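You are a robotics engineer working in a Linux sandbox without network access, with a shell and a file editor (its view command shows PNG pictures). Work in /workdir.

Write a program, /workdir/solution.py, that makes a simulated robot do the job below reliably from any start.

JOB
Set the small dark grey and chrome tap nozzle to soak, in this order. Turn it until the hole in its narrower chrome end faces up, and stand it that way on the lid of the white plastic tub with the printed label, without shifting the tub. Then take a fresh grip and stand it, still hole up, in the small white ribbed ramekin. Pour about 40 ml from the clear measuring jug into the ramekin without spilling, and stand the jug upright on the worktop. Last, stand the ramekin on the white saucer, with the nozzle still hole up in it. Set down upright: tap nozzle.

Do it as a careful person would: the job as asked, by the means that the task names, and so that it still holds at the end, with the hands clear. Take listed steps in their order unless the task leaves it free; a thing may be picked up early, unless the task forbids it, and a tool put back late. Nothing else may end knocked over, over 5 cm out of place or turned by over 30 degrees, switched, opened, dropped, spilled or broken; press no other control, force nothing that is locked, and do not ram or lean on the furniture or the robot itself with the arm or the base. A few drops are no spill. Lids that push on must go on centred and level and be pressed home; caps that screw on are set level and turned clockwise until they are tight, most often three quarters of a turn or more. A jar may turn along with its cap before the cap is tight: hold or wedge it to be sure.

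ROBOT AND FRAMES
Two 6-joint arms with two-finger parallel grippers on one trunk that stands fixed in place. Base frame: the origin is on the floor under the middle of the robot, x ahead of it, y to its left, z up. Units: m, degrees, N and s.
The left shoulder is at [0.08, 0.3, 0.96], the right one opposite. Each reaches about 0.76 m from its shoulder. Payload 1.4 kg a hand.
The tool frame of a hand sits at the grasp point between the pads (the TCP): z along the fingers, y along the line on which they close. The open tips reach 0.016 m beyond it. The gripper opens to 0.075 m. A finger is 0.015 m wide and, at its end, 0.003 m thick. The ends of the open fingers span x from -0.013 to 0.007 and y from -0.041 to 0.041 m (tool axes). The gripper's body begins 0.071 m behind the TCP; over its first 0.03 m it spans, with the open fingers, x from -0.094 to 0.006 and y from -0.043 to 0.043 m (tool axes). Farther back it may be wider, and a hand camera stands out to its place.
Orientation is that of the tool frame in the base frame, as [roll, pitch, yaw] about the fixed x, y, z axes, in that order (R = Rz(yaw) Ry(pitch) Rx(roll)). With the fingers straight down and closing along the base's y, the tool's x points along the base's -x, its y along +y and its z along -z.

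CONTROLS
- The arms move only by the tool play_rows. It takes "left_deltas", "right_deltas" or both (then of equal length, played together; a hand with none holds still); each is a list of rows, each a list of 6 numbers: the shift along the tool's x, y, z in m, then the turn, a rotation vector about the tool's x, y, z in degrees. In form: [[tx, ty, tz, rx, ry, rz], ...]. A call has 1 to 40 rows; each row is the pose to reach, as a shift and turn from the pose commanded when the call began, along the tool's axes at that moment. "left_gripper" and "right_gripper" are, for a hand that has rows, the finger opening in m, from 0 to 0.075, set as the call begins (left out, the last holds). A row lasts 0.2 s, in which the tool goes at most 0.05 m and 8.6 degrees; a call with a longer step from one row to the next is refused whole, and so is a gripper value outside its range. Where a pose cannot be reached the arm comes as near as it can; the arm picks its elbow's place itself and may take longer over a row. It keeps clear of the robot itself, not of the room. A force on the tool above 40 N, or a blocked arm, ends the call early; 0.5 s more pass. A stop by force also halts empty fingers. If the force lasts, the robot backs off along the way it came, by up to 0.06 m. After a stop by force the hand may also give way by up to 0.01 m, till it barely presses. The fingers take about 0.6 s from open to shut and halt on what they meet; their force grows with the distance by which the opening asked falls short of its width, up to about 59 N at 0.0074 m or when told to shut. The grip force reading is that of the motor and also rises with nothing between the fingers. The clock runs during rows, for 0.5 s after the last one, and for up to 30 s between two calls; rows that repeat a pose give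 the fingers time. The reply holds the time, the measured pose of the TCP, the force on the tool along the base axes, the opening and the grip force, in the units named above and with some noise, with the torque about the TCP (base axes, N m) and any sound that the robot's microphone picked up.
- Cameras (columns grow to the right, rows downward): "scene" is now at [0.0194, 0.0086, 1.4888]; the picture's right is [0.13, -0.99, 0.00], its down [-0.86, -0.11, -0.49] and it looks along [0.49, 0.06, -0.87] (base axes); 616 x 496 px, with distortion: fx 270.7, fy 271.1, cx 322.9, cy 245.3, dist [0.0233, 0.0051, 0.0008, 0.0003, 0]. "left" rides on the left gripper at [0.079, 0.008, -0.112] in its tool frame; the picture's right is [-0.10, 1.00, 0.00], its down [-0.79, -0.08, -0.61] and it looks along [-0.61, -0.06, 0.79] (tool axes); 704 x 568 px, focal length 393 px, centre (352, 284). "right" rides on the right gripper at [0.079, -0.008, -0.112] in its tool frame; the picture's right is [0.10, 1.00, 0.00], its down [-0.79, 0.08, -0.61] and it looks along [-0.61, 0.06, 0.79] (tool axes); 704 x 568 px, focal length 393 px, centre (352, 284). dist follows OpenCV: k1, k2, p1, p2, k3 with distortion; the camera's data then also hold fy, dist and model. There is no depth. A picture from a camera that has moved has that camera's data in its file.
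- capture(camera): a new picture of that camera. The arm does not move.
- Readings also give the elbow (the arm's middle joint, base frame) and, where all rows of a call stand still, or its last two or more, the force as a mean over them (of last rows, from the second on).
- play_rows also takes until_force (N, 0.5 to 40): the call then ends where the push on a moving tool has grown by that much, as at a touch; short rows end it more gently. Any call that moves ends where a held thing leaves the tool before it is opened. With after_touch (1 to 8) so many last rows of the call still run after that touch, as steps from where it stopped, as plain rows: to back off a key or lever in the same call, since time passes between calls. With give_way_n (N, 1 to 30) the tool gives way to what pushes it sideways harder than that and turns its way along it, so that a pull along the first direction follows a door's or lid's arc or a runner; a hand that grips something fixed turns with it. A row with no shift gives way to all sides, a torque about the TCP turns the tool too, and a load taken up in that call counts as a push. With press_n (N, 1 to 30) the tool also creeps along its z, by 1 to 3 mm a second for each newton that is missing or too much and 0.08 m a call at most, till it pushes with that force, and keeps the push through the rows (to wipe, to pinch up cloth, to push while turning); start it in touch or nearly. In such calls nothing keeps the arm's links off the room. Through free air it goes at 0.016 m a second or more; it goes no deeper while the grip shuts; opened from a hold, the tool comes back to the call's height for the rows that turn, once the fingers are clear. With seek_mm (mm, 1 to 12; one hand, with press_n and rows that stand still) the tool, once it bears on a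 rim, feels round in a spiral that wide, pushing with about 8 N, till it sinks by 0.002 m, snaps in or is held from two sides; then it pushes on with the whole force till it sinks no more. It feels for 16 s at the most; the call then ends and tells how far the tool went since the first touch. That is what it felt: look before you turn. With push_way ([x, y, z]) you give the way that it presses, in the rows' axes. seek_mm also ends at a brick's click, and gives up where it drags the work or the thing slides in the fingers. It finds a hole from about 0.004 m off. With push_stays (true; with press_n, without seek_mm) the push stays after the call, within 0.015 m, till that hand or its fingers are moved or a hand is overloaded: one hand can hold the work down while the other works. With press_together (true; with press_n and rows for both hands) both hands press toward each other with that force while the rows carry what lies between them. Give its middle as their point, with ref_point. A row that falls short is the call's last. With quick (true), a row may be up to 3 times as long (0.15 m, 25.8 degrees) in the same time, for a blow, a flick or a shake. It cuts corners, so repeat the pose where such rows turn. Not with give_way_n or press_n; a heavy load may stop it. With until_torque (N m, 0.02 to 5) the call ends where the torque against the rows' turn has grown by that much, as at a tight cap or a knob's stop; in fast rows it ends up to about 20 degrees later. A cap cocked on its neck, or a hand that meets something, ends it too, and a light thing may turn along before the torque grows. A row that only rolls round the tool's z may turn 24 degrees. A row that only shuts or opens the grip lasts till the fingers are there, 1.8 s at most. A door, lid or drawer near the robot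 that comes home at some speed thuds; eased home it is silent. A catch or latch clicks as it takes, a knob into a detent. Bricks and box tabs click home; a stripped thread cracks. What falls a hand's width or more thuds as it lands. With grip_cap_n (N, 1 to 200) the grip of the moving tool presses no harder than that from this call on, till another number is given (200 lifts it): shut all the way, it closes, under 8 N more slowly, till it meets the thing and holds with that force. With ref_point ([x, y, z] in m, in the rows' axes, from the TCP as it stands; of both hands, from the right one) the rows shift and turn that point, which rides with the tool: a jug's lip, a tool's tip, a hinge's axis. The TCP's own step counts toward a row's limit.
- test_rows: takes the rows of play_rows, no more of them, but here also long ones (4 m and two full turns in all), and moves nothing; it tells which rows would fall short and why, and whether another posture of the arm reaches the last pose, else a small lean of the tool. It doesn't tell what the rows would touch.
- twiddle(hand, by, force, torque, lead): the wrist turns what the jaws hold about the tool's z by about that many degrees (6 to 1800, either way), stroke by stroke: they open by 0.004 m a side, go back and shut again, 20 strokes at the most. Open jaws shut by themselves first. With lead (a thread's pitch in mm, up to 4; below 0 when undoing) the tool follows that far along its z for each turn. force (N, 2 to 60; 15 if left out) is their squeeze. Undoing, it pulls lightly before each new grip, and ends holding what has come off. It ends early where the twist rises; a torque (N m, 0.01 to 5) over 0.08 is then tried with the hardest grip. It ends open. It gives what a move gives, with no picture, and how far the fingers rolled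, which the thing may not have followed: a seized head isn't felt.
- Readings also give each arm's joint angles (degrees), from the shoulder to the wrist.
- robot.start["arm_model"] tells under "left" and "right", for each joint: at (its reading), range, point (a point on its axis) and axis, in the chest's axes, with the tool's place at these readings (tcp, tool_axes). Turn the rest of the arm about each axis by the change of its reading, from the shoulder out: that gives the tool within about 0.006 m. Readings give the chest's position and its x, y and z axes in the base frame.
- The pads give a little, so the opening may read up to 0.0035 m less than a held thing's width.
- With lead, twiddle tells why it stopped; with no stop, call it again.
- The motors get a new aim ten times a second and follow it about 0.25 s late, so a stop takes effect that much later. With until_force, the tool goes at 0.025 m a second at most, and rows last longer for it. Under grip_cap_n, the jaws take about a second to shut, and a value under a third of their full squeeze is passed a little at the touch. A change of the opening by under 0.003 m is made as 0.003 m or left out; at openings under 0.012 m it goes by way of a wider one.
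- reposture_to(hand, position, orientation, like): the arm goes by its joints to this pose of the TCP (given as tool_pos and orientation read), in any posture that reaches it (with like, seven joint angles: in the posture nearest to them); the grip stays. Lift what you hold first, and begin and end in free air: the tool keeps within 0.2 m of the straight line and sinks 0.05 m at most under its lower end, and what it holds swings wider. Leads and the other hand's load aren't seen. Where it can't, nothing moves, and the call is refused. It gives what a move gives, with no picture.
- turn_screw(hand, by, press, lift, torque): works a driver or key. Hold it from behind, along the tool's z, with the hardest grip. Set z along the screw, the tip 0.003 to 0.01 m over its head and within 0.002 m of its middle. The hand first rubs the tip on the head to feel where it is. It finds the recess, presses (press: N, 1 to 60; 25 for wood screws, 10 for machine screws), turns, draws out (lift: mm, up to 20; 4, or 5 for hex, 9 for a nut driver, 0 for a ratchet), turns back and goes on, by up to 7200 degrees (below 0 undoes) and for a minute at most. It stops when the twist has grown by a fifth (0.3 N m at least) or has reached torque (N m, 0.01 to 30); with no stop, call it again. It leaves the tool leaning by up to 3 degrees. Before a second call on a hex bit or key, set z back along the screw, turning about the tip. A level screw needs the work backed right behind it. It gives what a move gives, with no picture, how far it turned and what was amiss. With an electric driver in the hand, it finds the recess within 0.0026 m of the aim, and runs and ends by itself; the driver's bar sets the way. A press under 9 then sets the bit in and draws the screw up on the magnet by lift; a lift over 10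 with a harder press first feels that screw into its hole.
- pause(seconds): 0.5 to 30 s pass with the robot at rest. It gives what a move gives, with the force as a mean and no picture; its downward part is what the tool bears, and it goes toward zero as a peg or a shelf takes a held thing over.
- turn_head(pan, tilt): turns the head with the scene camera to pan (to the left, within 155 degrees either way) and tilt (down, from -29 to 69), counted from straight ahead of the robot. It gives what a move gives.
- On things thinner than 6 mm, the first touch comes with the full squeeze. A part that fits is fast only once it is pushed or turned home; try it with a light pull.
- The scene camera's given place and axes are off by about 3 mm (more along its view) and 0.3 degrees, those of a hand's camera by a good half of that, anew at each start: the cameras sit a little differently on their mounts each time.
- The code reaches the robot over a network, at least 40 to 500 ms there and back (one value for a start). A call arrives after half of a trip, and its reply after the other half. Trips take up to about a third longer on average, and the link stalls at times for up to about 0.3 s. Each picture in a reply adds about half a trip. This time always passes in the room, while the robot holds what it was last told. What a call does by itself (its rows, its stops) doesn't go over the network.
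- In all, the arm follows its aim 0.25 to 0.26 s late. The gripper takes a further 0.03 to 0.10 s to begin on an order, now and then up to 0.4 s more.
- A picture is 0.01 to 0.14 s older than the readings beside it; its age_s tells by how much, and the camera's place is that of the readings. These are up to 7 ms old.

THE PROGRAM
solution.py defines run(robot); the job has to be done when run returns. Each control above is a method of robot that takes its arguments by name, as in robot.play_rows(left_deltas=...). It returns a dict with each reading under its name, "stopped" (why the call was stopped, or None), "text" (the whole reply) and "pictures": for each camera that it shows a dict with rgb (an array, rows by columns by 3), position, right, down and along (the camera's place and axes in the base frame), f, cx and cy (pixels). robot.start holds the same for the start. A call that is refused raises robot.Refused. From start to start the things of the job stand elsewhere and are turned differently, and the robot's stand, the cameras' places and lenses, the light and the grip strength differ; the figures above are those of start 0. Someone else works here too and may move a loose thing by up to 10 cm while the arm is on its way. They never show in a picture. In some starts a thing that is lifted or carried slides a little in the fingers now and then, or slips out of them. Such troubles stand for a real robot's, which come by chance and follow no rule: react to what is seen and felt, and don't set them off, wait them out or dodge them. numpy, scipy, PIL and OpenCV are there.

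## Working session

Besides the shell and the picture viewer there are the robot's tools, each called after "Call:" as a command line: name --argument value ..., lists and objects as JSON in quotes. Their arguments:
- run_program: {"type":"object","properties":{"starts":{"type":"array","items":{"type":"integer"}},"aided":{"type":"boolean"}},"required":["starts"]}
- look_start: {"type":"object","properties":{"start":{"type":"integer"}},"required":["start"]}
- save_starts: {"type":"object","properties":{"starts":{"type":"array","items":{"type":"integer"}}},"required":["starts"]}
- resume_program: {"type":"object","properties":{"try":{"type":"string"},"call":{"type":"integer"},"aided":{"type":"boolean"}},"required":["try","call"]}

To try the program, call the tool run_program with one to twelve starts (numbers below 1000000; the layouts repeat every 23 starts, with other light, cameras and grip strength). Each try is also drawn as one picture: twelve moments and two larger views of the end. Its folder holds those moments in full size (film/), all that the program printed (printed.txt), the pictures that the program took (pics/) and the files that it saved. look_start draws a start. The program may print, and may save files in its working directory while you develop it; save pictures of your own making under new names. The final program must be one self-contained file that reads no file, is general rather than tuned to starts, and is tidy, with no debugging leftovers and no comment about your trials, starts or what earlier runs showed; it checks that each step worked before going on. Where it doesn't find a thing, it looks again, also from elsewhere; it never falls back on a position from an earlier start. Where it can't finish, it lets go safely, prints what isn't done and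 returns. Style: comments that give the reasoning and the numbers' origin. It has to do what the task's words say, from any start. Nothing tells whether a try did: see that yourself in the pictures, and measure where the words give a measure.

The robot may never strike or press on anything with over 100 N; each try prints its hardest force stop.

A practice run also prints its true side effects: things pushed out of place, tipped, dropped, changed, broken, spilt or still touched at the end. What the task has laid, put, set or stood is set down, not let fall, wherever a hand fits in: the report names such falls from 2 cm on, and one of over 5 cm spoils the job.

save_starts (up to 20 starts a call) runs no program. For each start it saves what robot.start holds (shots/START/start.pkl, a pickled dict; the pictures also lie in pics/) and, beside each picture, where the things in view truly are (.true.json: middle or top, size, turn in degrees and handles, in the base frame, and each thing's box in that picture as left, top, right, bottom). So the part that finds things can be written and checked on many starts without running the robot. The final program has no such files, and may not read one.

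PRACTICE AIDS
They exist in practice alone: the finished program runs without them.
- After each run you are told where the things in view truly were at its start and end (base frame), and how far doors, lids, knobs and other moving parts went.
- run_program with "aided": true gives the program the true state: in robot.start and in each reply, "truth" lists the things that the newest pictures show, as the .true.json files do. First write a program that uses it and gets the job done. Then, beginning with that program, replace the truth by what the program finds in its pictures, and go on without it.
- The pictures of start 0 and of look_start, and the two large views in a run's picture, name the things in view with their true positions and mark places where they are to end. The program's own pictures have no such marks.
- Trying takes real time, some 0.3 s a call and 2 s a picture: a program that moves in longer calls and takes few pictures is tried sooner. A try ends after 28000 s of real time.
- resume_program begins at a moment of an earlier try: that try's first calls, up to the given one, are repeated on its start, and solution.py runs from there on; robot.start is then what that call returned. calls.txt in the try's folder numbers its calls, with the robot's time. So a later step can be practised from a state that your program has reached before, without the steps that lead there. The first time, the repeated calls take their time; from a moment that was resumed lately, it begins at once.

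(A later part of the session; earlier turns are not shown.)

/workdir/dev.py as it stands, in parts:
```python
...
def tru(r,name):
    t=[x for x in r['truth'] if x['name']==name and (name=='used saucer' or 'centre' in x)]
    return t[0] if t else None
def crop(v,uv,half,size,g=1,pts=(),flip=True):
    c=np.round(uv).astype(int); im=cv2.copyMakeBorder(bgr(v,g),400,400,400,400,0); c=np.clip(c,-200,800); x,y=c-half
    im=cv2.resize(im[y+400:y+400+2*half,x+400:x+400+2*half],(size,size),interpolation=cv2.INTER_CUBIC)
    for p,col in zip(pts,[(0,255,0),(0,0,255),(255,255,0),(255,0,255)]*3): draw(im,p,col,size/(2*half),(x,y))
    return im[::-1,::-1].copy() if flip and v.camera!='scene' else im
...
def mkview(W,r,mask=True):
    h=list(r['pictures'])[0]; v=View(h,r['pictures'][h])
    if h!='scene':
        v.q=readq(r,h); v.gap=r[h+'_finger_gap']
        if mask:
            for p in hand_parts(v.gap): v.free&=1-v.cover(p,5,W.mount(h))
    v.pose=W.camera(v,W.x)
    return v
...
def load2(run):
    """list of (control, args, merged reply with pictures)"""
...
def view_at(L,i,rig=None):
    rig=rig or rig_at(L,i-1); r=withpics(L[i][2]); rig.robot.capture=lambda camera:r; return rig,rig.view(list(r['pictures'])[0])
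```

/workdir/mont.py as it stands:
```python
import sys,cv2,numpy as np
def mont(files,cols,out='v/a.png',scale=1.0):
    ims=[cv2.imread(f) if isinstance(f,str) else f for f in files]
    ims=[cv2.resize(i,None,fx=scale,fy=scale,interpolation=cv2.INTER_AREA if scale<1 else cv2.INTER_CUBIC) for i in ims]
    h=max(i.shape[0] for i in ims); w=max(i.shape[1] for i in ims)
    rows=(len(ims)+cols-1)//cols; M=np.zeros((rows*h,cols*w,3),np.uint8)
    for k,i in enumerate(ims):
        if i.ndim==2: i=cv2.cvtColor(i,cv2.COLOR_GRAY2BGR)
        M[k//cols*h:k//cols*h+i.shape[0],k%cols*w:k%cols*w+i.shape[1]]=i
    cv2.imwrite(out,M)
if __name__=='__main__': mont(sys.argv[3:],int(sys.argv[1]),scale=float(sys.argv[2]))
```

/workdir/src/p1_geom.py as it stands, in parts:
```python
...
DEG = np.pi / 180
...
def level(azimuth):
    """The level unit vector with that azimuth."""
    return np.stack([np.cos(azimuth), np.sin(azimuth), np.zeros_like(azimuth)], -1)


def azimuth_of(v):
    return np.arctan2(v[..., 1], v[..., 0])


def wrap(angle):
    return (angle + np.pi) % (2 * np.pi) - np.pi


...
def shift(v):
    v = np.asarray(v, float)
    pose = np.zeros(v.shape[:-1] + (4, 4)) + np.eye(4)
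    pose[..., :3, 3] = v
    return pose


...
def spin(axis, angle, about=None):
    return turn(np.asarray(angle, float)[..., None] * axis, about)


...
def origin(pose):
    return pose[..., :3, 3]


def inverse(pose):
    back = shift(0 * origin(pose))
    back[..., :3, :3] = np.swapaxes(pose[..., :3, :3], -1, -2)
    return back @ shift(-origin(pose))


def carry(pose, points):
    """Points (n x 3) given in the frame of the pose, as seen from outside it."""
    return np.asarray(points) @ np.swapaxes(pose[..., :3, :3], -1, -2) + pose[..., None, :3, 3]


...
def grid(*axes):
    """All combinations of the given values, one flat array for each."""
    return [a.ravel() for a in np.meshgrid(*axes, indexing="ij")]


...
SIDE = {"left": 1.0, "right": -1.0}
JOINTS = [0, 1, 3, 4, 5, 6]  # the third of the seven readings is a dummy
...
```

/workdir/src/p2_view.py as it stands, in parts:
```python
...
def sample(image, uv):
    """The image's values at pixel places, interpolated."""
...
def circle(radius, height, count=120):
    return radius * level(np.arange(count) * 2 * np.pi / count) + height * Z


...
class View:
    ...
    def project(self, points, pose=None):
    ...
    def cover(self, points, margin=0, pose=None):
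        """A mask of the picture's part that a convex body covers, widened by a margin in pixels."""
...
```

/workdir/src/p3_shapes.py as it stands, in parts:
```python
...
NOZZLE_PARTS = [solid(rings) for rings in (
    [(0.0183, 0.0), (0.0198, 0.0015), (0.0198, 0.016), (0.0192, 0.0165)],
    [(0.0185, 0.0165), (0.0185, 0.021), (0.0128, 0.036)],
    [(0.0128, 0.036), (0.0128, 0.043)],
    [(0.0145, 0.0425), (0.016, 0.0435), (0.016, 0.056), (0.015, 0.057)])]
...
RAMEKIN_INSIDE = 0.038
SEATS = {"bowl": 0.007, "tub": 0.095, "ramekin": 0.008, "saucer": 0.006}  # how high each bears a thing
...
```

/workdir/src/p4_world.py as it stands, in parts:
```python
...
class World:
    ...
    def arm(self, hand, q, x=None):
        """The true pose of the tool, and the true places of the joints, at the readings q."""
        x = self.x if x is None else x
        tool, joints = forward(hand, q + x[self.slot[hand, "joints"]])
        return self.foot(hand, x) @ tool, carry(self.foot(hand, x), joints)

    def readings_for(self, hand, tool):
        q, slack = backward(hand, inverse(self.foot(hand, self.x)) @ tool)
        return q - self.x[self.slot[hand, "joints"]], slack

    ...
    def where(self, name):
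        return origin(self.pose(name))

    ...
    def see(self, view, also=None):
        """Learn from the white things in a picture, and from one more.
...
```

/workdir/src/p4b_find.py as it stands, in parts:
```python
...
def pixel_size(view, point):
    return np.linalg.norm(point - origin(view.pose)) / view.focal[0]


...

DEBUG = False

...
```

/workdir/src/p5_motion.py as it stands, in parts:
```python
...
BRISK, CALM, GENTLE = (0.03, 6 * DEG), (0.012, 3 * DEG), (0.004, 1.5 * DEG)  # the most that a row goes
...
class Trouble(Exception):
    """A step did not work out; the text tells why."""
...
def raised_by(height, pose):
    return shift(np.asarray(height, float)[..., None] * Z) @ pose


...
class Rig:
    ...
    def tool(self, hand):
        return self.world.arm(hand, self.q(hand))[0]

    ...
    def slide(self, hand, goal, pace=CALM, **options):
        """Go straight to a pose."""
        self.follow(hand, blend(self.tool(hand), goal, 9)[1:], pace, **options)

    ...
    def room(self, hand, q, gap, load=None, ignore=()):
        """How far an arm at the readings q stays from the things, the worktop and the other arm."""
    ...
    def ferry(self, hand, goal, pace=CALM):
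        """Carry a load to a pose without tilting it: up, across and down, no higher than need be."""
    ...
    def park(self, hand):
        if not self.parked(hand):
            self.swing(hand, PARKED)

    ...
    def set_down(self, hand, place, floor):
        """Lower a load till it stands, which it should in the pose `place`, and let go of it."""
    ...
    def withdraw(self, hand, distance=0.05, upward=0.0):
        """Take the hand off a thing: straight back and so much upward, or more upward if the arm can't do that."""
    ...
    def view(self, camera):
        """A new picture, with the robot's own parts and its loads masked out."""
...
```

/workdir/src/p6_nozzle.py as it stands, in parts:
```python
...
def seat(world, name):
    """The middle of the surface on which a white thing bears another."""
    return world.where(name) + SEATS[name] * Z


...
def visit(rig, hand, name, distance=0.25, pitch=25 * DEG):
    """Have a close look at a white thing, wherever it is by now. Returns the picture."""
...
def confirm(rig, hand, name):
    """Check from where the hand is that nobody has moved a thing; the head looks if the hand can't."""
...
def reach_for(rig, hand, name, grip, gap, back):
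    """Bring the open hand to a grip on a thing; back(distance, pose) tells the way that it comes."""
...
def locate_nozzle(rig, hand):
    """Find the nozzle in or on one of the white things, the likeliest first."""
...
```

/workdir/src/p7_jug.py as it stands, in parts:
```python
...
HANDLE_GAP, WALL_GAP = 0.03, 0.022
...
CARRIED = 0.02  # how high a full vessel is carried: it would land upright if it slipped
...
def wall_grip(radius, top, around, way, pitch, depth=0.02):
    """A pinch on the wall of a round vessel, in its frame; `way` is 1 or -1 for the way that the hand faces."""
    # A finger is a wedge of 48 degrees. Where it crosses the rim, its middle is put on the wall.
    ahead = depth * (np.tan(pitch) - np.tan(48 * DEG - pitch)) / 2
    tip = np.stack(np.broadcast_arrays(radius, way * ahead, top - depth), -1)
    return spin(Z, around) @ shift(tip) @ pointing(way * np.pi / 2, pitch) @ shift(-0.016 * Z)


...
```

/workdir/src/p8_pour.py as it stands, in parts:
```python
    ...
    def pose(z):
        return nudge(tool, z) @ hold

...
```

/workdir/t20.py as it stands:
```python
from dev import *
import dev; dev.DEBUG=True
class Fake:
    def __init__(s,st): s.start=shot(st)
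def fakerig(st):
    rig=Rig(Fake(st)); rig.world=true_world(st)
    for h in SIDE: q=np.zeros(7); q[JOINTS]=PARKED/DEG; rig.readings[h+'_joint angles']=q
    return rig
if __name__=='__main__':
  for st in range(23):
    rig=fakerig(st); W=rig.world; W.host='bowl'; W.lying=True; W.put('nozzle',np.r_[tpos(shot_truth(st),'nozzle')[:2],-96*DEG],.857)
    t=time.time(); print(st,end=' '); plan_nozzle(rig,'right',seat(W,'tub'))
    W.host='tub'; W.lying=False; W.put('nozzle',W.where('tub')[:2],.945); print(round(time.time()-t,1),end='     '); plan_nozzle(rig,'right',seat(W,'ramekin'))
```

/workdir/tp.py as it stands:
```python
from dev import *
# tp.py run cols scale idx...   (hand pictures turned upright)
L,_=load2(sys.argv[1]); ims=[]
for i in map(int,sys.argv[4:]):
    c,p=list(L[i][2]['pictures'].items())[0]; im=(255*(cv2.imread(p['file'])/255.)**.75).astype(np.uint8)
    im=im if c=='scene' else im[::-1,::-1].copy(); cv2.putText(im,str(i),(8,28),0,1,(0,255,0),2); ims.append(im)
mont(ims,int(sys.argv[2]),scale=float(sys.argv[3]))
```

Call:
run_program --starts '[0,6]' --aided true

```text
start 0: the program ran to its end; ended at 351 s after 154 calls; force stops 0; side effects: none; picture: runs/012_start0/film.png
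truly, at the start (base frame, m): tap nozzle middle [0.555, -0.302, 0.876], turned 159.0 degrees; tub lid middle [0.483, -0.085, 0.936], turned 131.0 degrees; ramekin top [0.42, 0.084, 0.858], turned -98.0 degrees; measuring jug middle [0.507, 0.323, 0.922], turned -115.0 degrees; ramekin middle [0.42, 0.084, 0.873], turned -98.0 degrees; right worktop top [0.72, -0.15, 0.85], turned -90.0 degrees; used saucer top [0.662, -0.02, 0.856], turned -91.0 degrees; noodle bowl middle [0.55, -0.3, 0.892], turned -90.0 degrees; scouring paste tub middle [0.483, -0.085, 0.896], turned 131.0 degrees; top drawer middle [0.674, 0.25, 0.734], slid to 0.0 (shut 0.0, open 0.575); teaspoon middle [0.685, 0.205, 0.857], turned -68.0 degrees; tumbler middle [0.715, 0.325, 0.896], turned -90.0 degrees; mug middle [0.695, 0.42, 0.897], turned 145.0 degrees; left food cupboard door middle [0.429, -0.251, 0.486], turned to 0.0 degrees (shut 0.0, open 108.0)
truly, at the end (base frame, m): tap nozzle middle [0.426, 0.091, 0.887], turned -47.0 degrees; tub lid middle [0.483, -0.085, 0.936], turned 131.0 degrees; ramekin top [0.42, 0.084, 0.858], turned -98.0 degrees; measuring jug middle [0.511, 0.348, 0.922], turned 127.0 degrees; ramekin middle [0.42, 0.084, 0.873], turned -98.0 degrees; right worktop top [0.72, -0.15, 0.85], turned -90.0 degrees; used saucer top [0.662, -0.02, 0.856], turned -91.0 degrees; scouring paste tub middle [0.483, -0.085, 0.896], turned 131.0 degrees
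truly, parts that move: top drawer slides from 0 (shut) to 575 (open) mm: 0 at the start, 0 to 0 on the way, 0 at the end; left food cupboard door turns from 0 (shut) to 108 (open) degrees: 0 at the start, 0 to 0 on the way, 0 at the end; kettle switch turns from 0 (shut) to 14 (open) degrees: 0 at the start, 0 to 0 on the way, 0 at the end; kettle lid turns from 0 (shut) to 82 (open) degrees: -0 at the start, -0 to -0 on the way, -0 at the end; electric pot heat dial turns from 210 (shut) to 0 (open) degrees: 210 at the start, 210 to 210 on the way, 210 at the end; kitchen scale tare button slides from 0 (shut) to 2 (open) mm: -0 at the start, -0 to -0 on the way, -0 at the end; second drawer slides from 0 (shut) to 575 (open) mm: 0 at the start, 0 to 0 on the way, 0 at the end
  ] jug:[0.507, 0.323, 0.922] y-115 t0
73 gap 0.0039 jug:[0.508, 0.322, 0.924] y-117 t1
85 stood [0.5149 0.3388 0.8542] 0.6244464216380036 jug:[0.504, 0.347, 0.922] y129 t0
88   jug [0.5137 0.3379] 128.6934369991298 0.825 0.8666666666666667 jug:[0.504, 0.347, 0.922] y129 t0
90   jug [0.5168 0.3397] 128.1710173337136 0.5333333333333333 0.4 jug:[0.504, 0.347, 0.922] y129 t0
93 jug [0.512  0.3404 2.185 ] 0.8583333333333333 0.8 jug:[0.504, 0.347, 0.922] y129 t0
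95   jug [0.5136 0.3383] 128.52436509823738 0.9166666666666666 0.9333333333333333 jug:[0.504, 0.347, 0.922] y129 t0
97   confirm left {} [0. 0.]
98   confirm scene {'bowl': True, 'saucer': True, 'tub': True, 'ramekin': True, 'jug': True} [-0.5782  0.1192]
101   at [ 1.2012 -0.5783  0.6516] [-0.124   0.0219 -0.2107] [0.5127 0.3387 0.85  ] jug:[0.504, 0.347, 0.922] y129 t0
102 gap 0.0093 jug:[0.505, 0.346, 0.923] y128 t1
102 heading -132.0 0.8594962567090988
104 {'saucer': True, 'tub': True, 'ramekin': True} [-0.      0.0059  0.008 ] nozzle:[0.426, 0.091, 0.887] y-47 t0 ramekin:[0.42, 0.084, 0.873] y-98 t0
105 true-est [ 2. -4. -2.] tilt 2 est 0.7 t=268.6
106 true-est [ 0. -8. -3.] tilt 2 est 0.0 t=276.0
107 {'saucer': True, 'tub': True, 'ramekin': True}
109   jug hold [ 0.5718 -3.5386  0.0554] [ 2.0485 -1.7171  2.8627] {'jug': (109, 78)} lip [ 9.1678 -6.5228 -7.8856]
109 true-est [ 2. -2. -3.] tilt 47 est 47.7 t=281.8
112   jug hold [ 2.8972 -1.7061 -2.226 ] [ 0.1858 -0.159  -0.608 ] {'jug': (107, 88)} lip [ 1.6261 -0.3502 -2.9689]
112 true-est [-1. -3. -1.] tilt 45 est 45.2 t=286.0
115   jug hold [-3.7454 -1.2221  4.5044] [-0.2351  1.2781  0.0004] {'jug': (111, 81)} lip [-5.7726 -1.5958  7.2059]
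115 true-est [ 6.  1. -5.] tilt 55 est 54.0 t=291.1
117 57 true-est [ 5.  1. -4.] tilt 57 est 56.8 t=294.2
119 59 true-est [ 5. -0. -4.] tilt 59 est 58.8 t=296.4
121 61 true-est [ 5.  0. -4.] tilt 62 est 61.2 t=298.3
123 63 true-est [ 5.  0. -5.] tilt 64 est 63.2 t=300.2
125 65 true-est [ 5.  1. -4.] tilt 66 est 65.2 t=302.1
127 67 true-est [ 5.  1. -3.] tilt 67 est 66.8 t=304.0
129 69 true-est [ 5.  1. -2.] tilt 70 est 69.1 t=305.9
131 71 true-est [ 5.  1. -2.] tilt 72 est 71.1 t=307.8
133 true-est [ 5.  0. -2.] tilt 72 est 71.1 t=309.6
135 true-est [ 6.  1. -2.] tilt 72 est 71.1 t=311.4
137 true-est [ 6.  1. -2.] tilt 72 est 71.1 t=313.2
139 true-est [ 6.  1. -2.] tilt 72 est 71.1 t=315.1
150 stood [0.5215 0.3411 0.859 ] 2.670736932155748 jug:[0.511, 0.348, 0.922] y127 t0
152 jug:[0.511, 0.348, 0.922] y127 t0

start 6: the program ran to its end; ended at 266 s after 124 calls; force stops 0; side effects: none; picture: runs/012_start6/film.png
truly, at the start (base frame, m): tap nozzle middle [0.555, -0.302, 0.876], turned 159.0 degrees; tub lid middle [0.453, -0.133, 0.936], turned -89.0 degrees; ramekin top [0.456, 0.061, 0.858], turned 51.0 degrees; measuring jug middle [0.48, 0.291, 0.922], turned 107.0 degrees; ramekin middle [0.456, 0.061, 0.873], turned 51.0 degrees; right worktop top [0.72, -0.15, 0.85], turned -90.0 degrees; used saucer top [0.66, -0.096, 0.856], turned 7.0 degrees; scouring paste tub middle [0.453, -0.133, 0.896], turned -89.0 degrees; noodle bowl middle [0.55, -0.3, 0.892], turned -90.0 degrees; top drawer middle [0.674, 0.25, 0.734], slid to 0.0 (shut 0.0, open 0.575); teaspoon middle [0.685, 0.205, 0.857], turned -68.0 degrees; saucer middle [0.66, -0.096, 0.86], turned 7.0 degrees; tumbler middle [0.715, 0.325, 0.896], turned -90.0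 degrees; mug middle [0.695, 0.42, 0.897], turned 145.0 degrees; left food cupboard door middle [0.429, -0.251, 0.486], turned to 0.0 degrees (shut 0.0, open 108.0); sink plug middle [0.688, 0.533, 0.865], turned -90.0 degrees
truly, at the end (base frame, m): tap nozzle middle [0.46, 0.065, 0.887], turned -49.0 degrees; tub lid middle [0.453, -0.133, 0.936], turned -89.0 degrees; ramekin top [0.456, 0.061, 0.858], turned 51.0 degrees; measuring jug middle [0.491, 0.295, 0.922], turned 106.0 degrees; ramekin middle [0.456, 0.061, 0.873], turned 51.0 degrees; right worktop top [0.72, -0.15, 0.85], turned -90.0 degrees; used saucer top [0.66, -0.096, 0.856], turned 7.0 degrees; scouring paste tub middle [0.453, -0.133, 0.896], turned -89.0 degrees; noodle bowl middle [0.55, -0.3, 0.892], turned -90.0 degrees; saucer middle [0.66, -0.096, 0.86], turned 7.0 degrees
truly, parts that move: top drawer slides from 0 (shut) to 575 (open) mm: 0 at the start, 0 to 0 on the way, 0 at the end; left food cupboard door turns from 0 (shut) to 108 (open) degrees: 0 at the start, 0 to 0 on the way, 0 at the end; kettle switch turns from 0 (shut) to 14 (open) degrees: 0 at the start, 0 to 0 on the way, 0 at the end; kettle lid turns from 0 (shut) to 82 (open) degrees: -0 at the start, -0 to -0 on the way, -0 at the end; electric pot heat dial turns from 210 (shut) to 0 (open) degrees: 210 at the start, 210 to 210 on the way, 210 at the end; kitchen scale tare button slides from 0 (shut) to 2 (open) mm: -0 at the start, -0 to -0 on the way, -0 at the end; second drawer slides from 0 (shut) to 575 (open) mm: 0 at the start, 0 to 0 on the way, 0 at the end
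 -0.0989  1.6211] [ 0.0136  0.1166 -0.025 ] {'nozzle': (74, 56)}
47   est [0.4556 0.062  0.9377] 0.2565875704408469 nozzle:[0.461, 0.059, 0.938] y-49 t0
48   confirm right {'saucer': True, 'ramekin': True} [-0.0998 -0.031 ]
57 stood [0.456  0.0673 0.8576] 1.6088781674447814 nozzle:[0.46, 0.065, 0.887] y-49 t0
58 left nozzle:[0.46, 0.065, 0.887] y-49 t0 ramekin:[0.456, 0.061, 0.873] y51 t0
63   jug [0.4807 0.2797] 106.75641366590241 0.95 0.5333333333333333 jug:[0.48, 0.291, 0.922] y107 t0
65   jug [0.4813 0.2791] 106.75119767268252 0.9916666666666667 1.0 jug:[0.48, 0.291, 0.922] y107 t0
67   confirm left {} [0. 0.]
68   confirm scene {'bowl': True, 'saucer': True, 'tub': True, 'ramekin': True, 'jug': True} [-0.4196  0.0288]
71   at [ 1.3048 -1.1035  0.0429] [ 0.1766 -0.2371 -0.2055] [0.4807 0.2797 0.85  ] jug:[0.48, 0.291, 0.922] y107 t0
72 gap 0.0095 jug:[0.48, 0.29, 0.923] y107 t1
72 heading -119.99999999999999 0.7471036896109581
74 {'saucer': True, 'tub': True, 'ramekin': True, 'nozzle': False} [0.0026 0.0041 0.008 ] nozzle:[0.46, 0.065, 0.887] y-49 t0 ramekin:[0.456, 0.061, 0.873] y51 t0
75 true-est [ 4. -2. -2.] tilt 2 est 0.9 t=190.6
76 true-est [ 4. -5. -2.] tilt 2 est 0.2 t=195.5
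77 {'saucer': True, 'tub': True, 'ramekin': True}
79   jug hold [-1.7818 -2.6686  0.6509] [1.8453 0.1784 1.3783] {'jug': (88, 68)} lip [ 1.651  -2.5364 -3.9623]
79 true-est [ 4. -2. -1.] tilt 47 est 46.4 t=200.9
81   jug hold [-0.1106 -0.3947 -1.1107] [0.3575 0.6448 0.3291] {'jug': (86, 67)} lip [ 0.084  -0.4726 -1.1694]
81 true-est [ 4. -2. -0.] tilt 46 est 45.3 t=203.3
84   jug hold [-0.2137 -1.1997  0.8032] [-0.9928 -0.4184 -1.624 ] {'jug': (88, 73)} lip [-3.6068 -0.575   2.7165]
84 true-est [ 6.  1. -1.] tilt 55 est 54.2 t=207.2
86 57 true-est [ 5.  1. -0.] tilt 58 est 56.8 t=209.9
88 59 true-est [ 6. -0.  1.] tilt 60 est 58.9 t=211.8
90 61 true-est [6. 0. 0.] tilt 62 est 61.0 t=213.8
92 63 true-est [ 6. -0. -1.] tilt 64 est 62.9 t=216.5
94 65 true-est [ 5.  0. -0.] tilt 66 est 65.3 t=218.3
96 67 true-est [ 5.  0. -0.] tilt 68 est 66.9 t=220.2
98 69 true-est [5. 0. 0.] tilt 70 est 69.2 t=222.2
100 71 true-est [ 5. -0. -0.] tilt 72 est 71.1 t=224.1
102 true-est [ 5. -0. -0.] tilt 72 est 71.1 t=225.8
104 true-est [ 6. -0.  0.] tilt 72 est 71.0 t=227.6
106 true-est [ 6. -0.  0.] tilt 72 est 71.0 t=229.4
108 true-est [6. 1. 0.] tilt 72 est 71.0 t=231.2
120 stood [0.4908 0.2796 0.8557] 2.961674811812878 jug:[0.491, 0.295, 0.922] y106 t0
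122 jug:[0.491, 0.295, 0.922] y106 t0
```

```bash
cd /workdir; grep -n "hold\|stood\|left noz\|  est\| at " runs/012_start0/printed.txt | head -14; cat > t33.py <<'E'
from dev import *
run=sys.argv[1]; L,_=load2(run); ims=[]
for i in map(int,sys.argv[3:]):
    rig,v=view_at(L,i); W=rig.world; W.see(v); c=W.where('ramekin')+.04*Z
    im=crop(v,v.project(c[None])[0],int(.06/pixel_size(v,c)),400,.8); cv2.putText(im,str(i),(8,28),0,1,(0,255,0),2); ims.append(im)
mont(ims,int(sys.argv[2]))
E
python3 tp.py 012_start0 2 1.12 115 139; cp v/a.png v/b.png; python3 t33.py 012_start0 4 115 121 123 125 127 129 135 154; python3 -c "
import cv2,numpy as np; a=cv2.imread('v/a.png'); b=cv2.imread('v/b.png'); b=cv2.resize(b,(1600,int(b.shape[0]*1600/b.shape[1]))); cv2.imwrite('v/a.png',np.vstack([b,a]))"
```

```text
5:18   at [-0.9366 -1.0257 -1.1298] [-0.0285  0.3573 -0.3381] [ 0.5555 -0.2687  0.8785] nozzle:[0.555, -0.302, 0.876] y159 t95
7:23   hold [-0.487   0.1025 -0.8957] [ 0.086  -0.3741  0.2118] {'nozzle': (45, 36)}
8:23   est [ 0.4808 -0.0798  1.0263] 0.8399783108188895 nozzle:[0.483, -0.085, 1.024] y-69 t0
11:35 stood [ 0.482  -0.0807  0.9452] 1.2434613057955959 nozzle:[0.484, -0.086, 0.974] y-70 t0
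12:36 left nozzle:[0.484, -0.086, 0.974] y-70 t0 lid:[0.483, -0.085, 0.936] y131 t0
16:44   at [ 0.3216 -0.581  -0.3639] [ 0.0463 -0.0634  0.1189] [ 0.4805 -0.0819  0.945 ] nozzle:[0.484, -0.086, 0.974] y-70 t0
18:48   hold [-0.5607  0.03    0.6264] [-0.2188  0.4075  0.1626] {'nozzle': (73, 63)}
19:48   est [0.4184 0.089  0.9389] 0.45340547646241125 nozzle:[0.423, 0.082, 0.935] y-47 t1
21:58 stood [0.4208 0.0932 0.8547] 1.2703198836777447 nozzle:[0.426, 0.091, 0.887] y-47 t0
22:59 left nozzle:[0.426, 0.091, 0.887] y-47 t0 ramekin:[0.42, 0.084, 0.873] y-98 t0
28:72   at [ 0.3072  0.3343 -0.1113] [-0.1635  0.2404 -0.0159] [0.5136 0.3385 0.85  ] jug:[0.507, 0.323, 0.922] y-115 t0
30:85 stood [0.5149 0.3388 0.8542] 0.6244464216380036 jug:[0.504, 0.347, 0.922] y129 t0
37:101   at [ 1.2012 -0.5783  0.6516] [-0.124   0.0219 -0.2107] [0.5127 0.3387 0.85  ] jug:[0.504, 0.347, 0.922] y129 t0
44:109   jug hold [ 0.5718 -3.5386  0.0554] [ 2.0485 -1.7171  2.8627] {'jug': (109, 78)} lip [ 9.1678 -6.5228 -7.8856]
```

View /workdir/v/a.png

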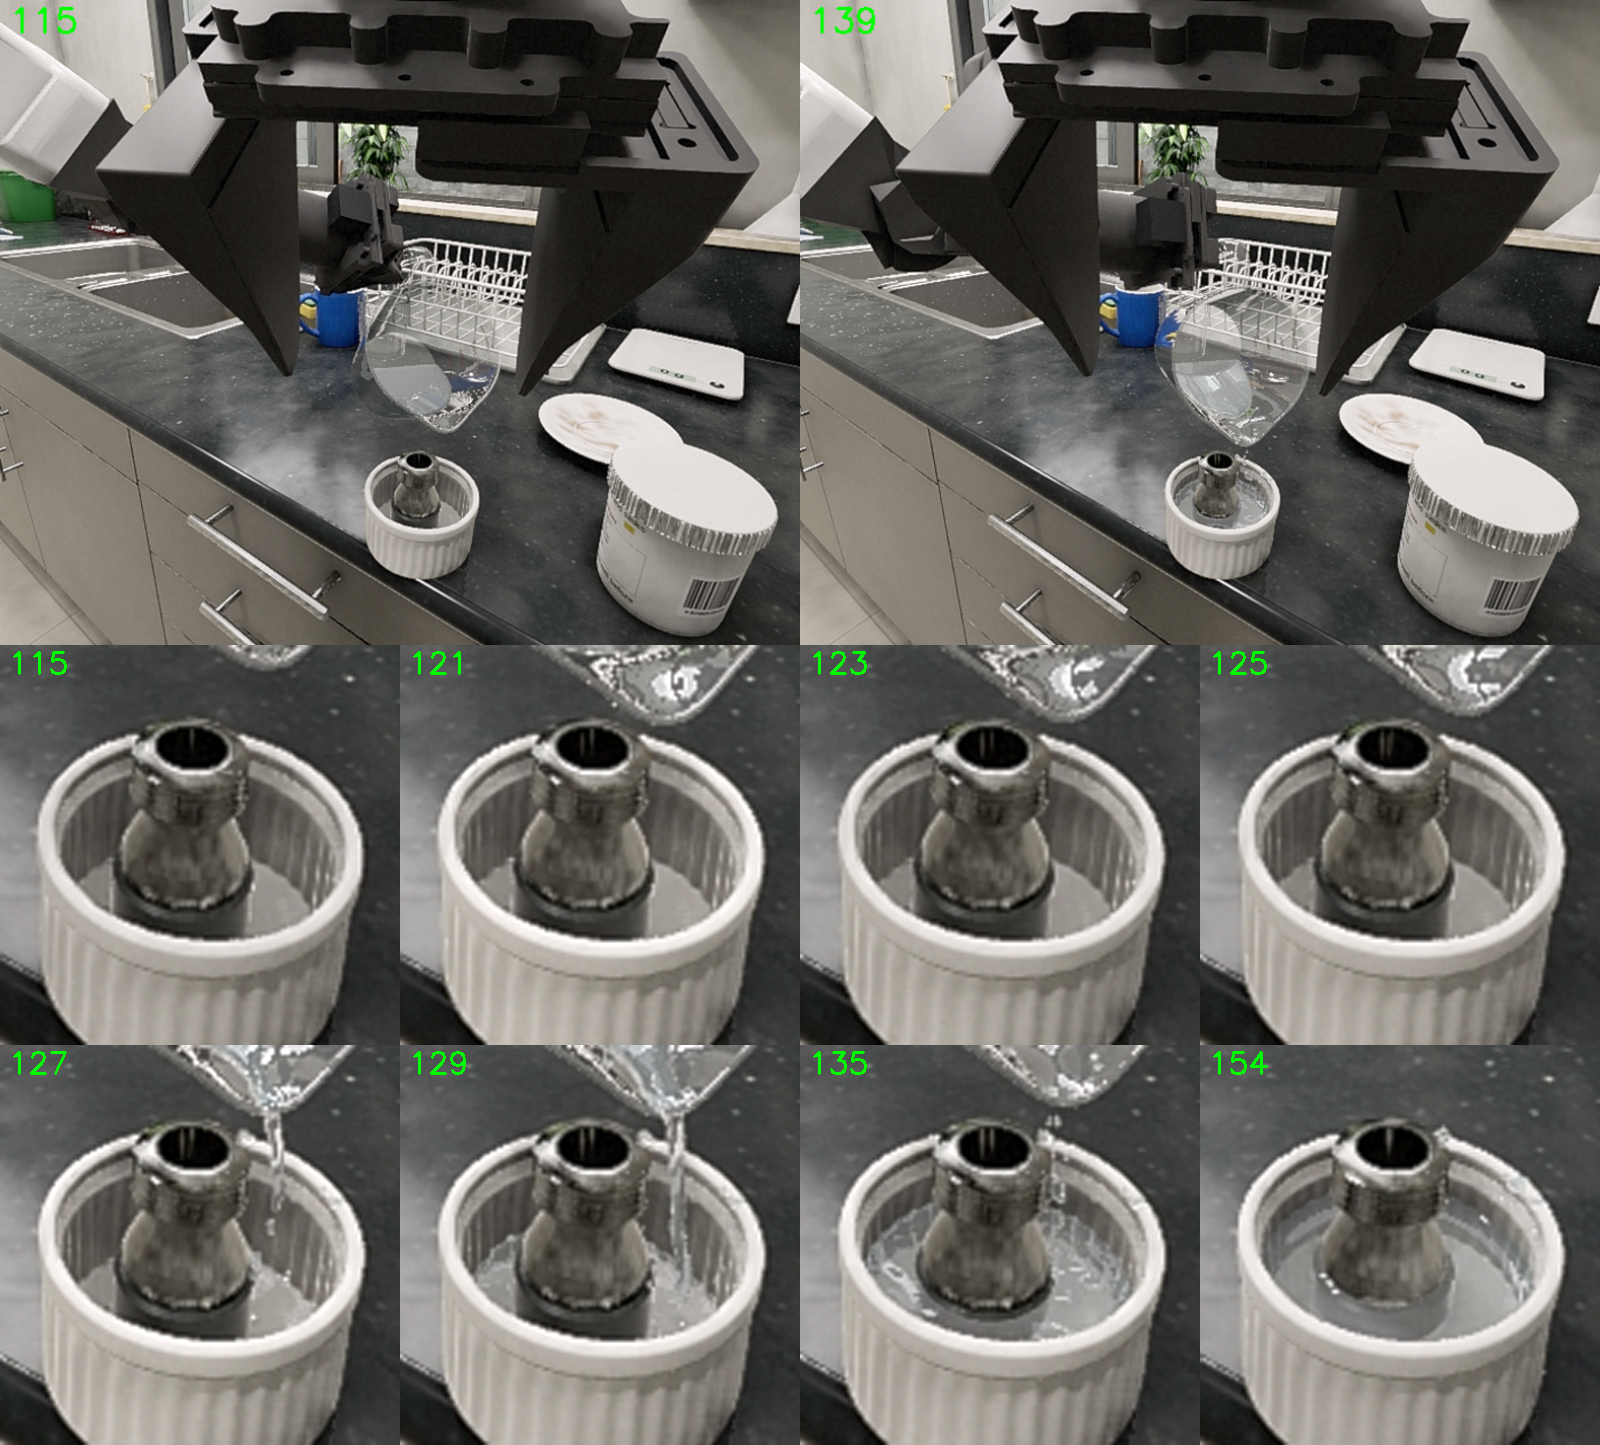

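```bash
cd /workdir; cat > t34.py <<'E'
from dev import *
ims=[]
for run,ref,idx in (('012_start0',115,[125,127,129,131,133,139,154]),('012_start6',84,[92,94,96,98,100,108,124])):
    L,_=load2(run)
    def unwrap(i):
        rig,v=view_at(L,i); W=rig.world; W.see(v); c=W.where('ramekin')
        a0=azimuth_of(c-origin(v.pose)); a,z=np.meshgrid(a0+np.linspace(90,-90,200)*DEG,np.arange(.05,0,-.00025))
        pts=c+level(a)*.038+z[...,None]*Z; return sample(v.rgb,v.project(pts.reshape(-1,3)).reshape(200,200,2))
    t=lambda u:np.log((u[...,2]+5)/(u[...,0]+5)); R=unwrap(ref); r1=[];r2=[];r3=[]
    for i in [ref]+idx:
        U=unwrap(i); im=np.clip(U[...,::-1]*1.2,0,255).astype(np.uint8)
        d=[cv2.applyColorMap(np.clip(128+k*600,0,255).astype(np.uint8),cv2.COLORMAP_JET) for k in (t(U)-np.median(t(R)),t(U)-t(R))]
        for m in [im]+d:
            for zz in (.01,.02,.03,.04): cv2.line(m,(0,int((.05-zz)/.00025)),(8,int((.05-zz)/.00025)),(0,0,0))
        cv2.putText(im,str(i),(20,20),0,.6,(0,255,0),2); r1.append(im); r2.append(d[0]); r3.append(d[1])
    ims+=r1+r2+r3
mont(ims,8)
E
python3 t34.py
```

```text
(no output)
```

View /workdir/v/a.png

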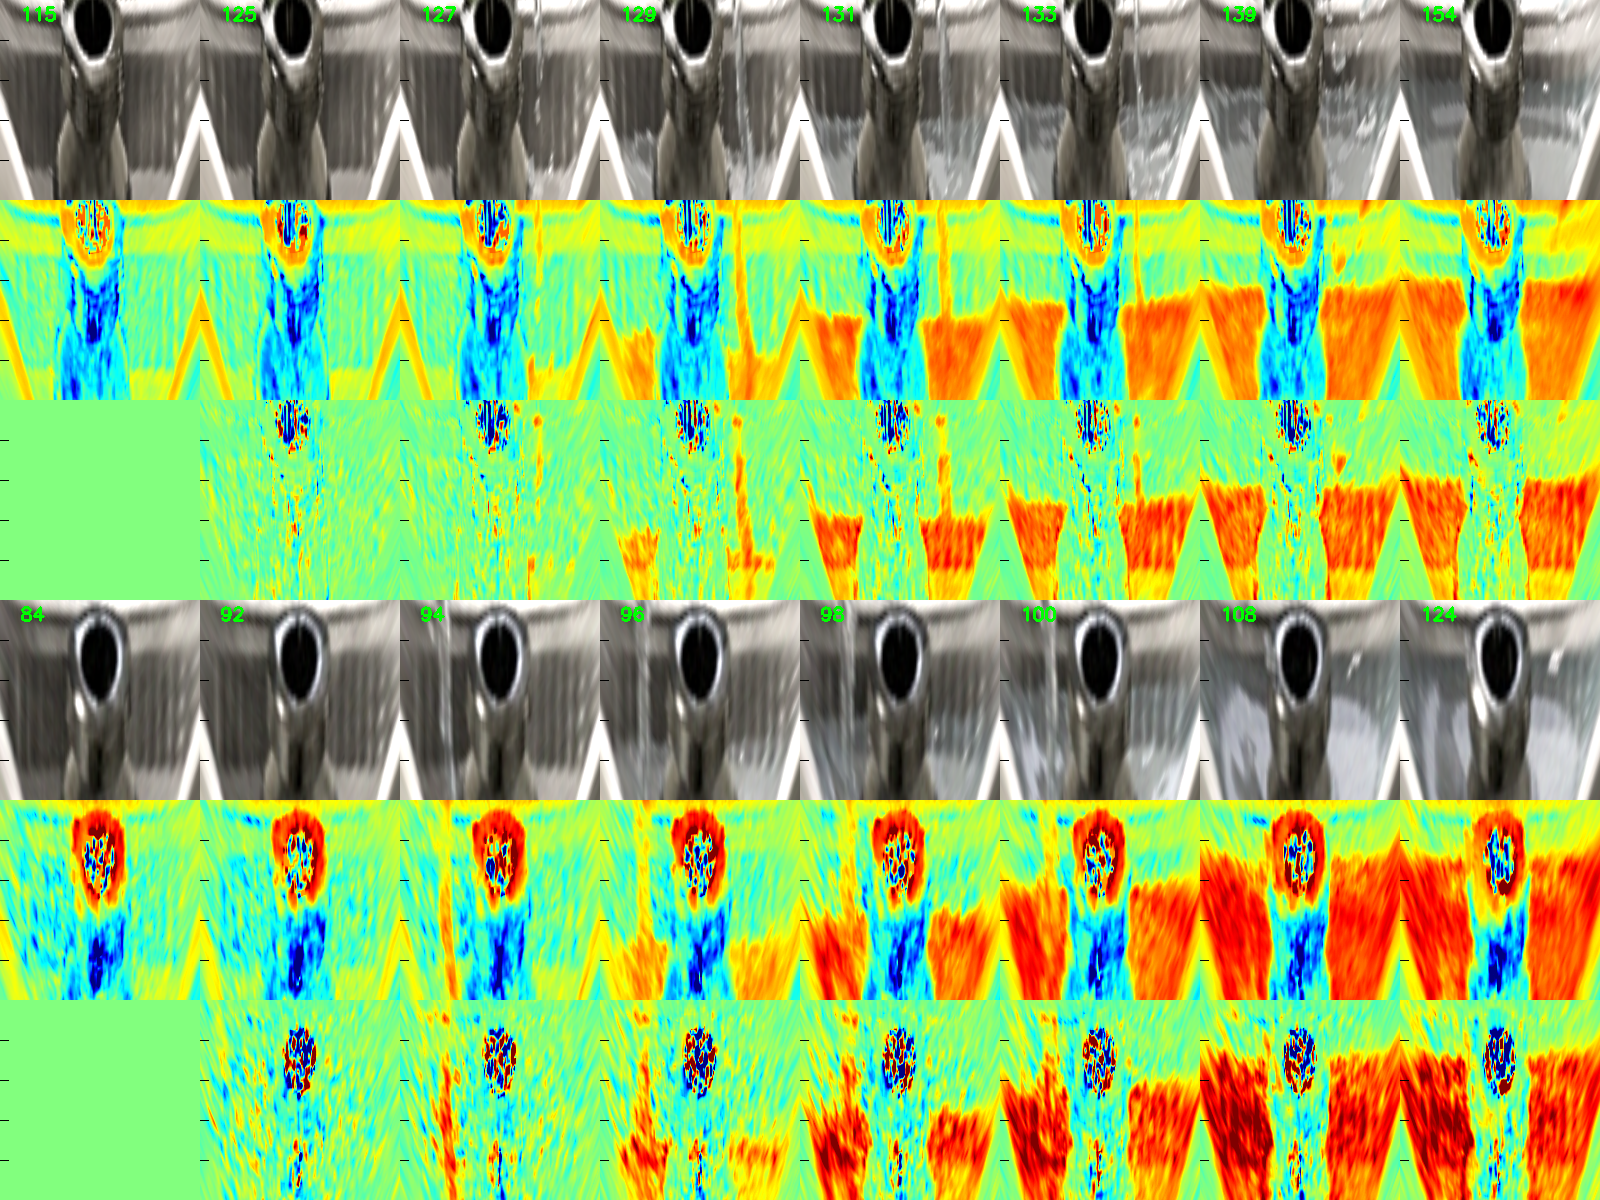

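```bash
cd /workdir; cat >> src/p8_pour.py <<'E'


def water_depth(world, view):
    """How deep the water stands in the ramekin. It is bluish, which shows as a step on the far inner wall."""
    ramekin = world.pose("ramekin")
    around = azimuth_of(origin(ramekin) - origin(view.pose)) + np.arange(-70, 71, 2) * DEG
    heights = np.arange(0.003, 0.04, 0.00025)
    uv = view.project(origin(ramekin) + RAMEKIN_INSIDE * level(around) + heights[:, None, None] * Z)
    shown = view.free & view.cover(carry(ramekin, circle(RAMEKIN_INSIDE, 0.046)), -1)
    for part in NOZZLE_PARTS:
        shown &= 1 - view.cover(carry(world.pose("nozzle"), part[::4]), 2)
    red, _, blue = np.moveaxis(sample(view.rgb, uv) + 5, -1, 0)
    tint, shown = np.log(blue / red), sample(shown.astype(np.float32), uv) > 0.99
    window = np.repeat([1, -1], 16) / 16  # 4 mm below a height less 4 mm above it
    steps = np.lib.stride_tricks.sliding_window_view(tint, 32, 0) @ window
    valid = np.lib.stride_tricks.sliding_window_view(shown, 32, 0).all(-1)
    response = (steps * valid).sum(1) / np.maximum(valid.sum(1), 6)
    best = response.argmax()
    if DEBUG: view.debug = response[best], valid[best].sum(), valid[4].sum(), response[np.abs(np.arange(len(response)) - best) > 16].max()
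    return heights[best + 16] - SEATS["ramekin"]
E
cat > src/p9_ramekin.py <<'E'
# ---------------------------------------------------------------- the ramekin

def plan_ramekin(rig, hand):
    """A pinch on the ramekin's wall (it is wider than the jaws open), and its pose on the saucer. Also their comfort."""
    world = rig.world
    ramekin = world.pose("ramekin")
    around = np.arange(-180, 180, 6) * DEG
    way, pitch = grid([-1, 1], np.array([30, 40, 50, 60]) * DEG)
    grips = wall_grip(0.042, 0.046, around, way[:, None], pitch[:, None], 0.017)
    goal = shift(seat(world, "saucer")) @ shift(-origin(ramekin)) @ ramekin

    def comfort(poses, ignore):
        return rig.comfort(hand, raised_by([0, 0.045], poses[..., None, :, :]), WALL_GAP, 0.015, ignore).min(-1)

    beside = rig.comfort(hand, ramekin @ grips, WALL_GAP, 0.006, ["ramekin"])  # the nozzle leaves little room
    take = np.minimum(comfort(ramekin @ grips, ["ramekin", "nozzle"]), beside + 0.3)
    put = comfort(goal @ grips, ["ramekin", "nozzle"])
    both = np.minimum(take[:, :, None], put[:, None])
    turns = wrap(around - around[:, None])
    k, a, b = np.unravel_index(np.argmax(both - 0.3 * np.abs(turns) - 0.5 * pitch[:, None, None]), both.shape)
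    if DEBUG: print('ramekin', hand, way[k], pitch[k] / DEG, wrap(around[a] + azimuth_of(ramekin[:3, 0])) / DEG, turns[a, b] / DEG, take[k, a], put[k, b])
    return both[k, a, b], grips[k, a], turns[a, b]


def stand_ramekin(rig):
    world = rig.world
    visit(rig, "right", "saucer", 0.3, 35 * DEG)
    locate_nozzle(rig, "right")
    plans = {hand: plan_ramekin(rig, hand) for hand in SIDE}
    hand = max(plans, key=lambda hand: plans[hand][0] + 0.2 * (hand == "right"))
    comfort, grip, angle = plans[hand]
    if comfort < 0.1:
        raise Trouble("no grip on the ramekin reaches to the saucer")
    if hand == "left":
        rig.park("right")
        visit(rig, hand, "ramekin")
    reach_for(rig, hand, "ramekin", grip, WALL_GAP, raised_by)
    start = world.pose("ramekin")
    rig.take(hand, "ramekin", (0.002, 0.012), 200)
    nozzle = inverse(start) @ world.pose("nozzle")
    del world.floor["nozzle"]

    def goal():
        return shift(seat(world, "saucer") - origin(start)) @ start @ spin(Z, angle)

    rig.slide(hand, raised_by(CARRIED, rig.tool(hand)), GENTLE)
    rig.ferry(hand, raised_by(0.03, goal()))
    confirm(rig, hand, "saucer")
    rig.set_down(hand, goal(), seat(world, "saucer")[2])
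    world.put("nozzle", origin(world.pose("ramekin") @ nozzle)[:2], seat(world, "ramekin")[2])
    rig.withdraw(hand, 0.05, 9)
E
cat > t35.py <<'E'
from dev import *
for run,idx in (('012_start0',[104,115,121,125,127,129,131,133,135,137,139,142,152,154]),('012_start6',[74,84,92,94,96,98,100,102,104,106,108,111,122,124])):
    L,_=load2(run)
    for i in idx:
        if L[i][0]!='capture': continue
        rig,v=view_at(L,i); W=rig.world; W.see(v); d=water_depth(W,v); print(i,round(L[i][2]['time'],1),tru(L[i][2],'measuring jug')['tilt'],round(d*1e3,2),np.array(v.debug))
E
cat > t36.py <<'E'
from t20 import *
def setq(rig,h,q): a=np.zeros(7); a[JOINTS]=q/DEG; rig.readings[h+'_joint angles']=a
for st in range(23):
    rig=fakerig(st); W=rig.world; W.host='ramekin'; W.lying=False; W.put('nozzle',W.where('ramekin')[:2],.858); W.x[W.slot['jug'][2]]=100*DEG; print('--',st)
    plans={h:plan_ramekin(rig,h) for h in SIDE}; h=max(plans,key=lambda h:plans[h][0]+.2*(h=='right')); c,g,a=plans[h]
    S=W.pose('ramekin'); setq(rig,h,W.readings_for(h,raised_by(.02,S@g))[0]); rig.readings[h+'_finger_gap']=.007; rig.held[h]='ramekin',inverse(g); del W.floor['ramekin'],W.floor['nozzle']
    def play(hand,way,*a): print('    way top %.3f room %.3f'%((W.arm(h,way)[0]@inverse(g))[:,2,3].max()-.85,rig.room(h,way,.007,rig.held[h]).min()),h)
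    rig.play=play
    try: rig.ferry(h,raised_by(.03,shift(seat(W,'saucer')-origin(S))@S@spin(Z,a)))
    except Trouble as e: print(e)
E
sed -i 's/^DEBUG = False/DEBUG = True/' src/p4b_find.py; python3 t35.py; python3 t36.py | awk '{printf "%s ", $0} /way|arm/{print ""}' | sed -E 's/([0-9]\.[0-9]{3})[0-9]+/\1/g; s/ramekin //g'
```

```text
104 263.4 1 -0.75 [ 0.0472 14.     16.      0.0069]
115 291.1 55 0.0 [ 0.0424 16.     16.      0.0056]
121 298.3 62 0.25 [ 0.0423 15.     15.      0.0047]
125 302.1 66 -0.25 [ 0.0446 14.     15.      0.0026]
127 304.0 67 0.75 [ 0.0417 15.     15.      0.0102]
129 305.9 70 4.0 [ 0.036 20.    15.     0.023]
131 307.8 72 13.0 [ 0.0787 34.     15.      0.0103]
133 309.6 72 17.0 [ 0.0806 37.     15.      0.0135]
135 311.4 72 18.75 [ 0.0802 38.     15.      0.0108]
137 313.2 72 20.5 [ 0.0858 38.     15.      0.0109]
139 315.1 72 20.5 [ 0.0824 38.     15.      0.0071]
152 344.3 0 22.5 [ 0.0796 37.     16.      0.0089]
154 350.3 0 22.25 [ 0.0855 37.     15.      0.0071]
74 185.6 1 0.5 [ 0.0426 24.     24.      0.005 ]
84 207.2 55 0.0 [ 0.0359 24.     24.      0.011 ]
92 216.5 64 0.0 [ 0.0342 24.     24.      0.0078]
94 218.3 66 1.0 [ 0.0256 26.     25.      0.0079]
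96 220.2 68 7.25 [ 0.0486 35.     25.      0.0121]
98 222.2 70 13.75 [ 0.069  38.     25.      0.0215]
100 224.1 72 21.25 [ 0.0737 38.     25.      0.0219]
102 225.8 72 24.5 [ 0.0935 38.     25.      0.0233]
104 227.6 72 26.25 [ 0.0791 37.     25.      0.0164]
106 229.4 72 27.25 [ 0.0665 37.     25.      0.025 ]
108 231.2 72 28.0 [ 0.0623 36.     26.      0.0253]
122 258.9 0 28.0 [ 0.0585 38.     24.      0.025 ]
124 265.1 0 28.0 [ 0.0739 38.     25.      0.0214]
-- 0 left -1 59.999 54.0 0.0 0.234 0.572 right 1 59.999 -59.999 0.0 0.234 0.634     way top 0.106 room 0.015 right 
-- 1 left -1 59.999 59.999 0.0 0.234 0.429 right -1 59.999 114.000 0.0 0.234 0.592     way top 0.036 room 0.016 right 
-- 2 left -1 59.999 72.0 0.0 0.234 -5.839 right 1 59.999 -119.999 0.0 0.234 0.634 the right arm finds no clear way 
-- 3 left -1 50.0 84.000 0.0 0.800 0.834 right -1 59.999 150.000 0.0 0.234 0.634     way top 0.036 room 0.016 left 
-- 4 left 1 59.999 -144.0 0.0 0.234 0.527 right -1 50.0 132.000 0.0 0.800 1.0     way top 0.076 room 0.012 right 
-- 5 left 1 59.999 -138.0 0.0 0.234 -1.783 right -1 50.0 108.0 18.0 0.800 0.740     way top 0.076 room 0.012 right 
-- 6 left -1 59.999 72.0 0.0 0.234 -0.740 right -1 50.0 96.000 0.0 0.800 0.866     way top 0.036 room 0.013 right 
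-- 7 left -1 59.999 72.0 0.0 0.234 -7.513 right -1 59.999 90.0 0.0 0.234 0.252     way top 0.036 room 0.013 right 
-- 8 left -1 50.0 48.000 0.0 0.800 0.948 right -1 50.0 96.000 0.0 0.800 1.0     way top 0.036 room 0.016 right 
-- 9 left -1 50.0 59.999 0.0 0.800 1.0 right -1 50.0 114.000 0.0 0.800 0.999     way top 0.036 room 0.015 right 
-- 10 left -1 59.999 90.0 0.0 0.234 0.634 right -1 50.0 132.000 0.0 0.800 0.830     way top 0.076 room 0.012 right 
-- 11 left 1 59.999 -138.0 0.0 0.234 -4.120 right -1 59.999 114.000 0.0 0.234 0.634 the right arm finds no clear way 
-- 12 left 1 59.999 -138.0 0.0 0.234 -2.784 right 1 59.999 -78.0 0.0 0.234 0.634     way top 0.106 room 0.012 right 
-- 13 left 1 59.999 -138.0 0.0 0.234 0.634 right -1 59.999 114.000 0.0 0.234 0.592     way top 0.036 room 0.016 right 
-- 14 left 1 59.999 -138.0 0.0 0.234 -1.764 right -1 50.0 132.000 0.0 0.800 1.0     way top 0.096 room 0.010 right 
-- 15 left 1 59.999 -138.0 0.0 0.234 -2.790 right 1 59.999 -108.0 0.0 0.234 0.634     way top 0.106 room 0.015 right 
-- 16 left -1 59.999 102.000 0.0 0.234 0.600 right -1 59.999 108.0 0.0 0.234 0.333 the right arm finds no clear way 
-- 17 left -1 59.999 77.999 0.0 0.234 -2.082 right -1 59.999 108.0 0.0 0.234 0.219     way top 0.036 room 0.005 right 
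-- 18 left -1 50.0 59.999 0.0 0.800 1.0 right -1 50.0 114.000 0.0 0.800 0.866     way top 0.036 room 0.013 right 
-- 19 left -1 59.999 77.999 0.0 0.234 -1.581 right -1 59.999 150.000 0.0 0.234 0.449 the right arm finds no clear way 
-- 20 left -1 59.999 59.999 0.0 0.234 0.466 right -1 50.0 77.999 0.0 0.800 0.835     way top 0.036 room 0.016 right 
-- 21 left -1 59.999 66.000 0.0 0.234 0.634 right -1 50.0 77.999 0.0 0.800 1.0     way top 0.036 room 0.016 right 
-- 22 left 1 59.999 -138.0 0.0 0.234 -3.208 right -1 59.999 108.0 0.0 0.234 0.634     way top 0.036 room 0.016 right 
```

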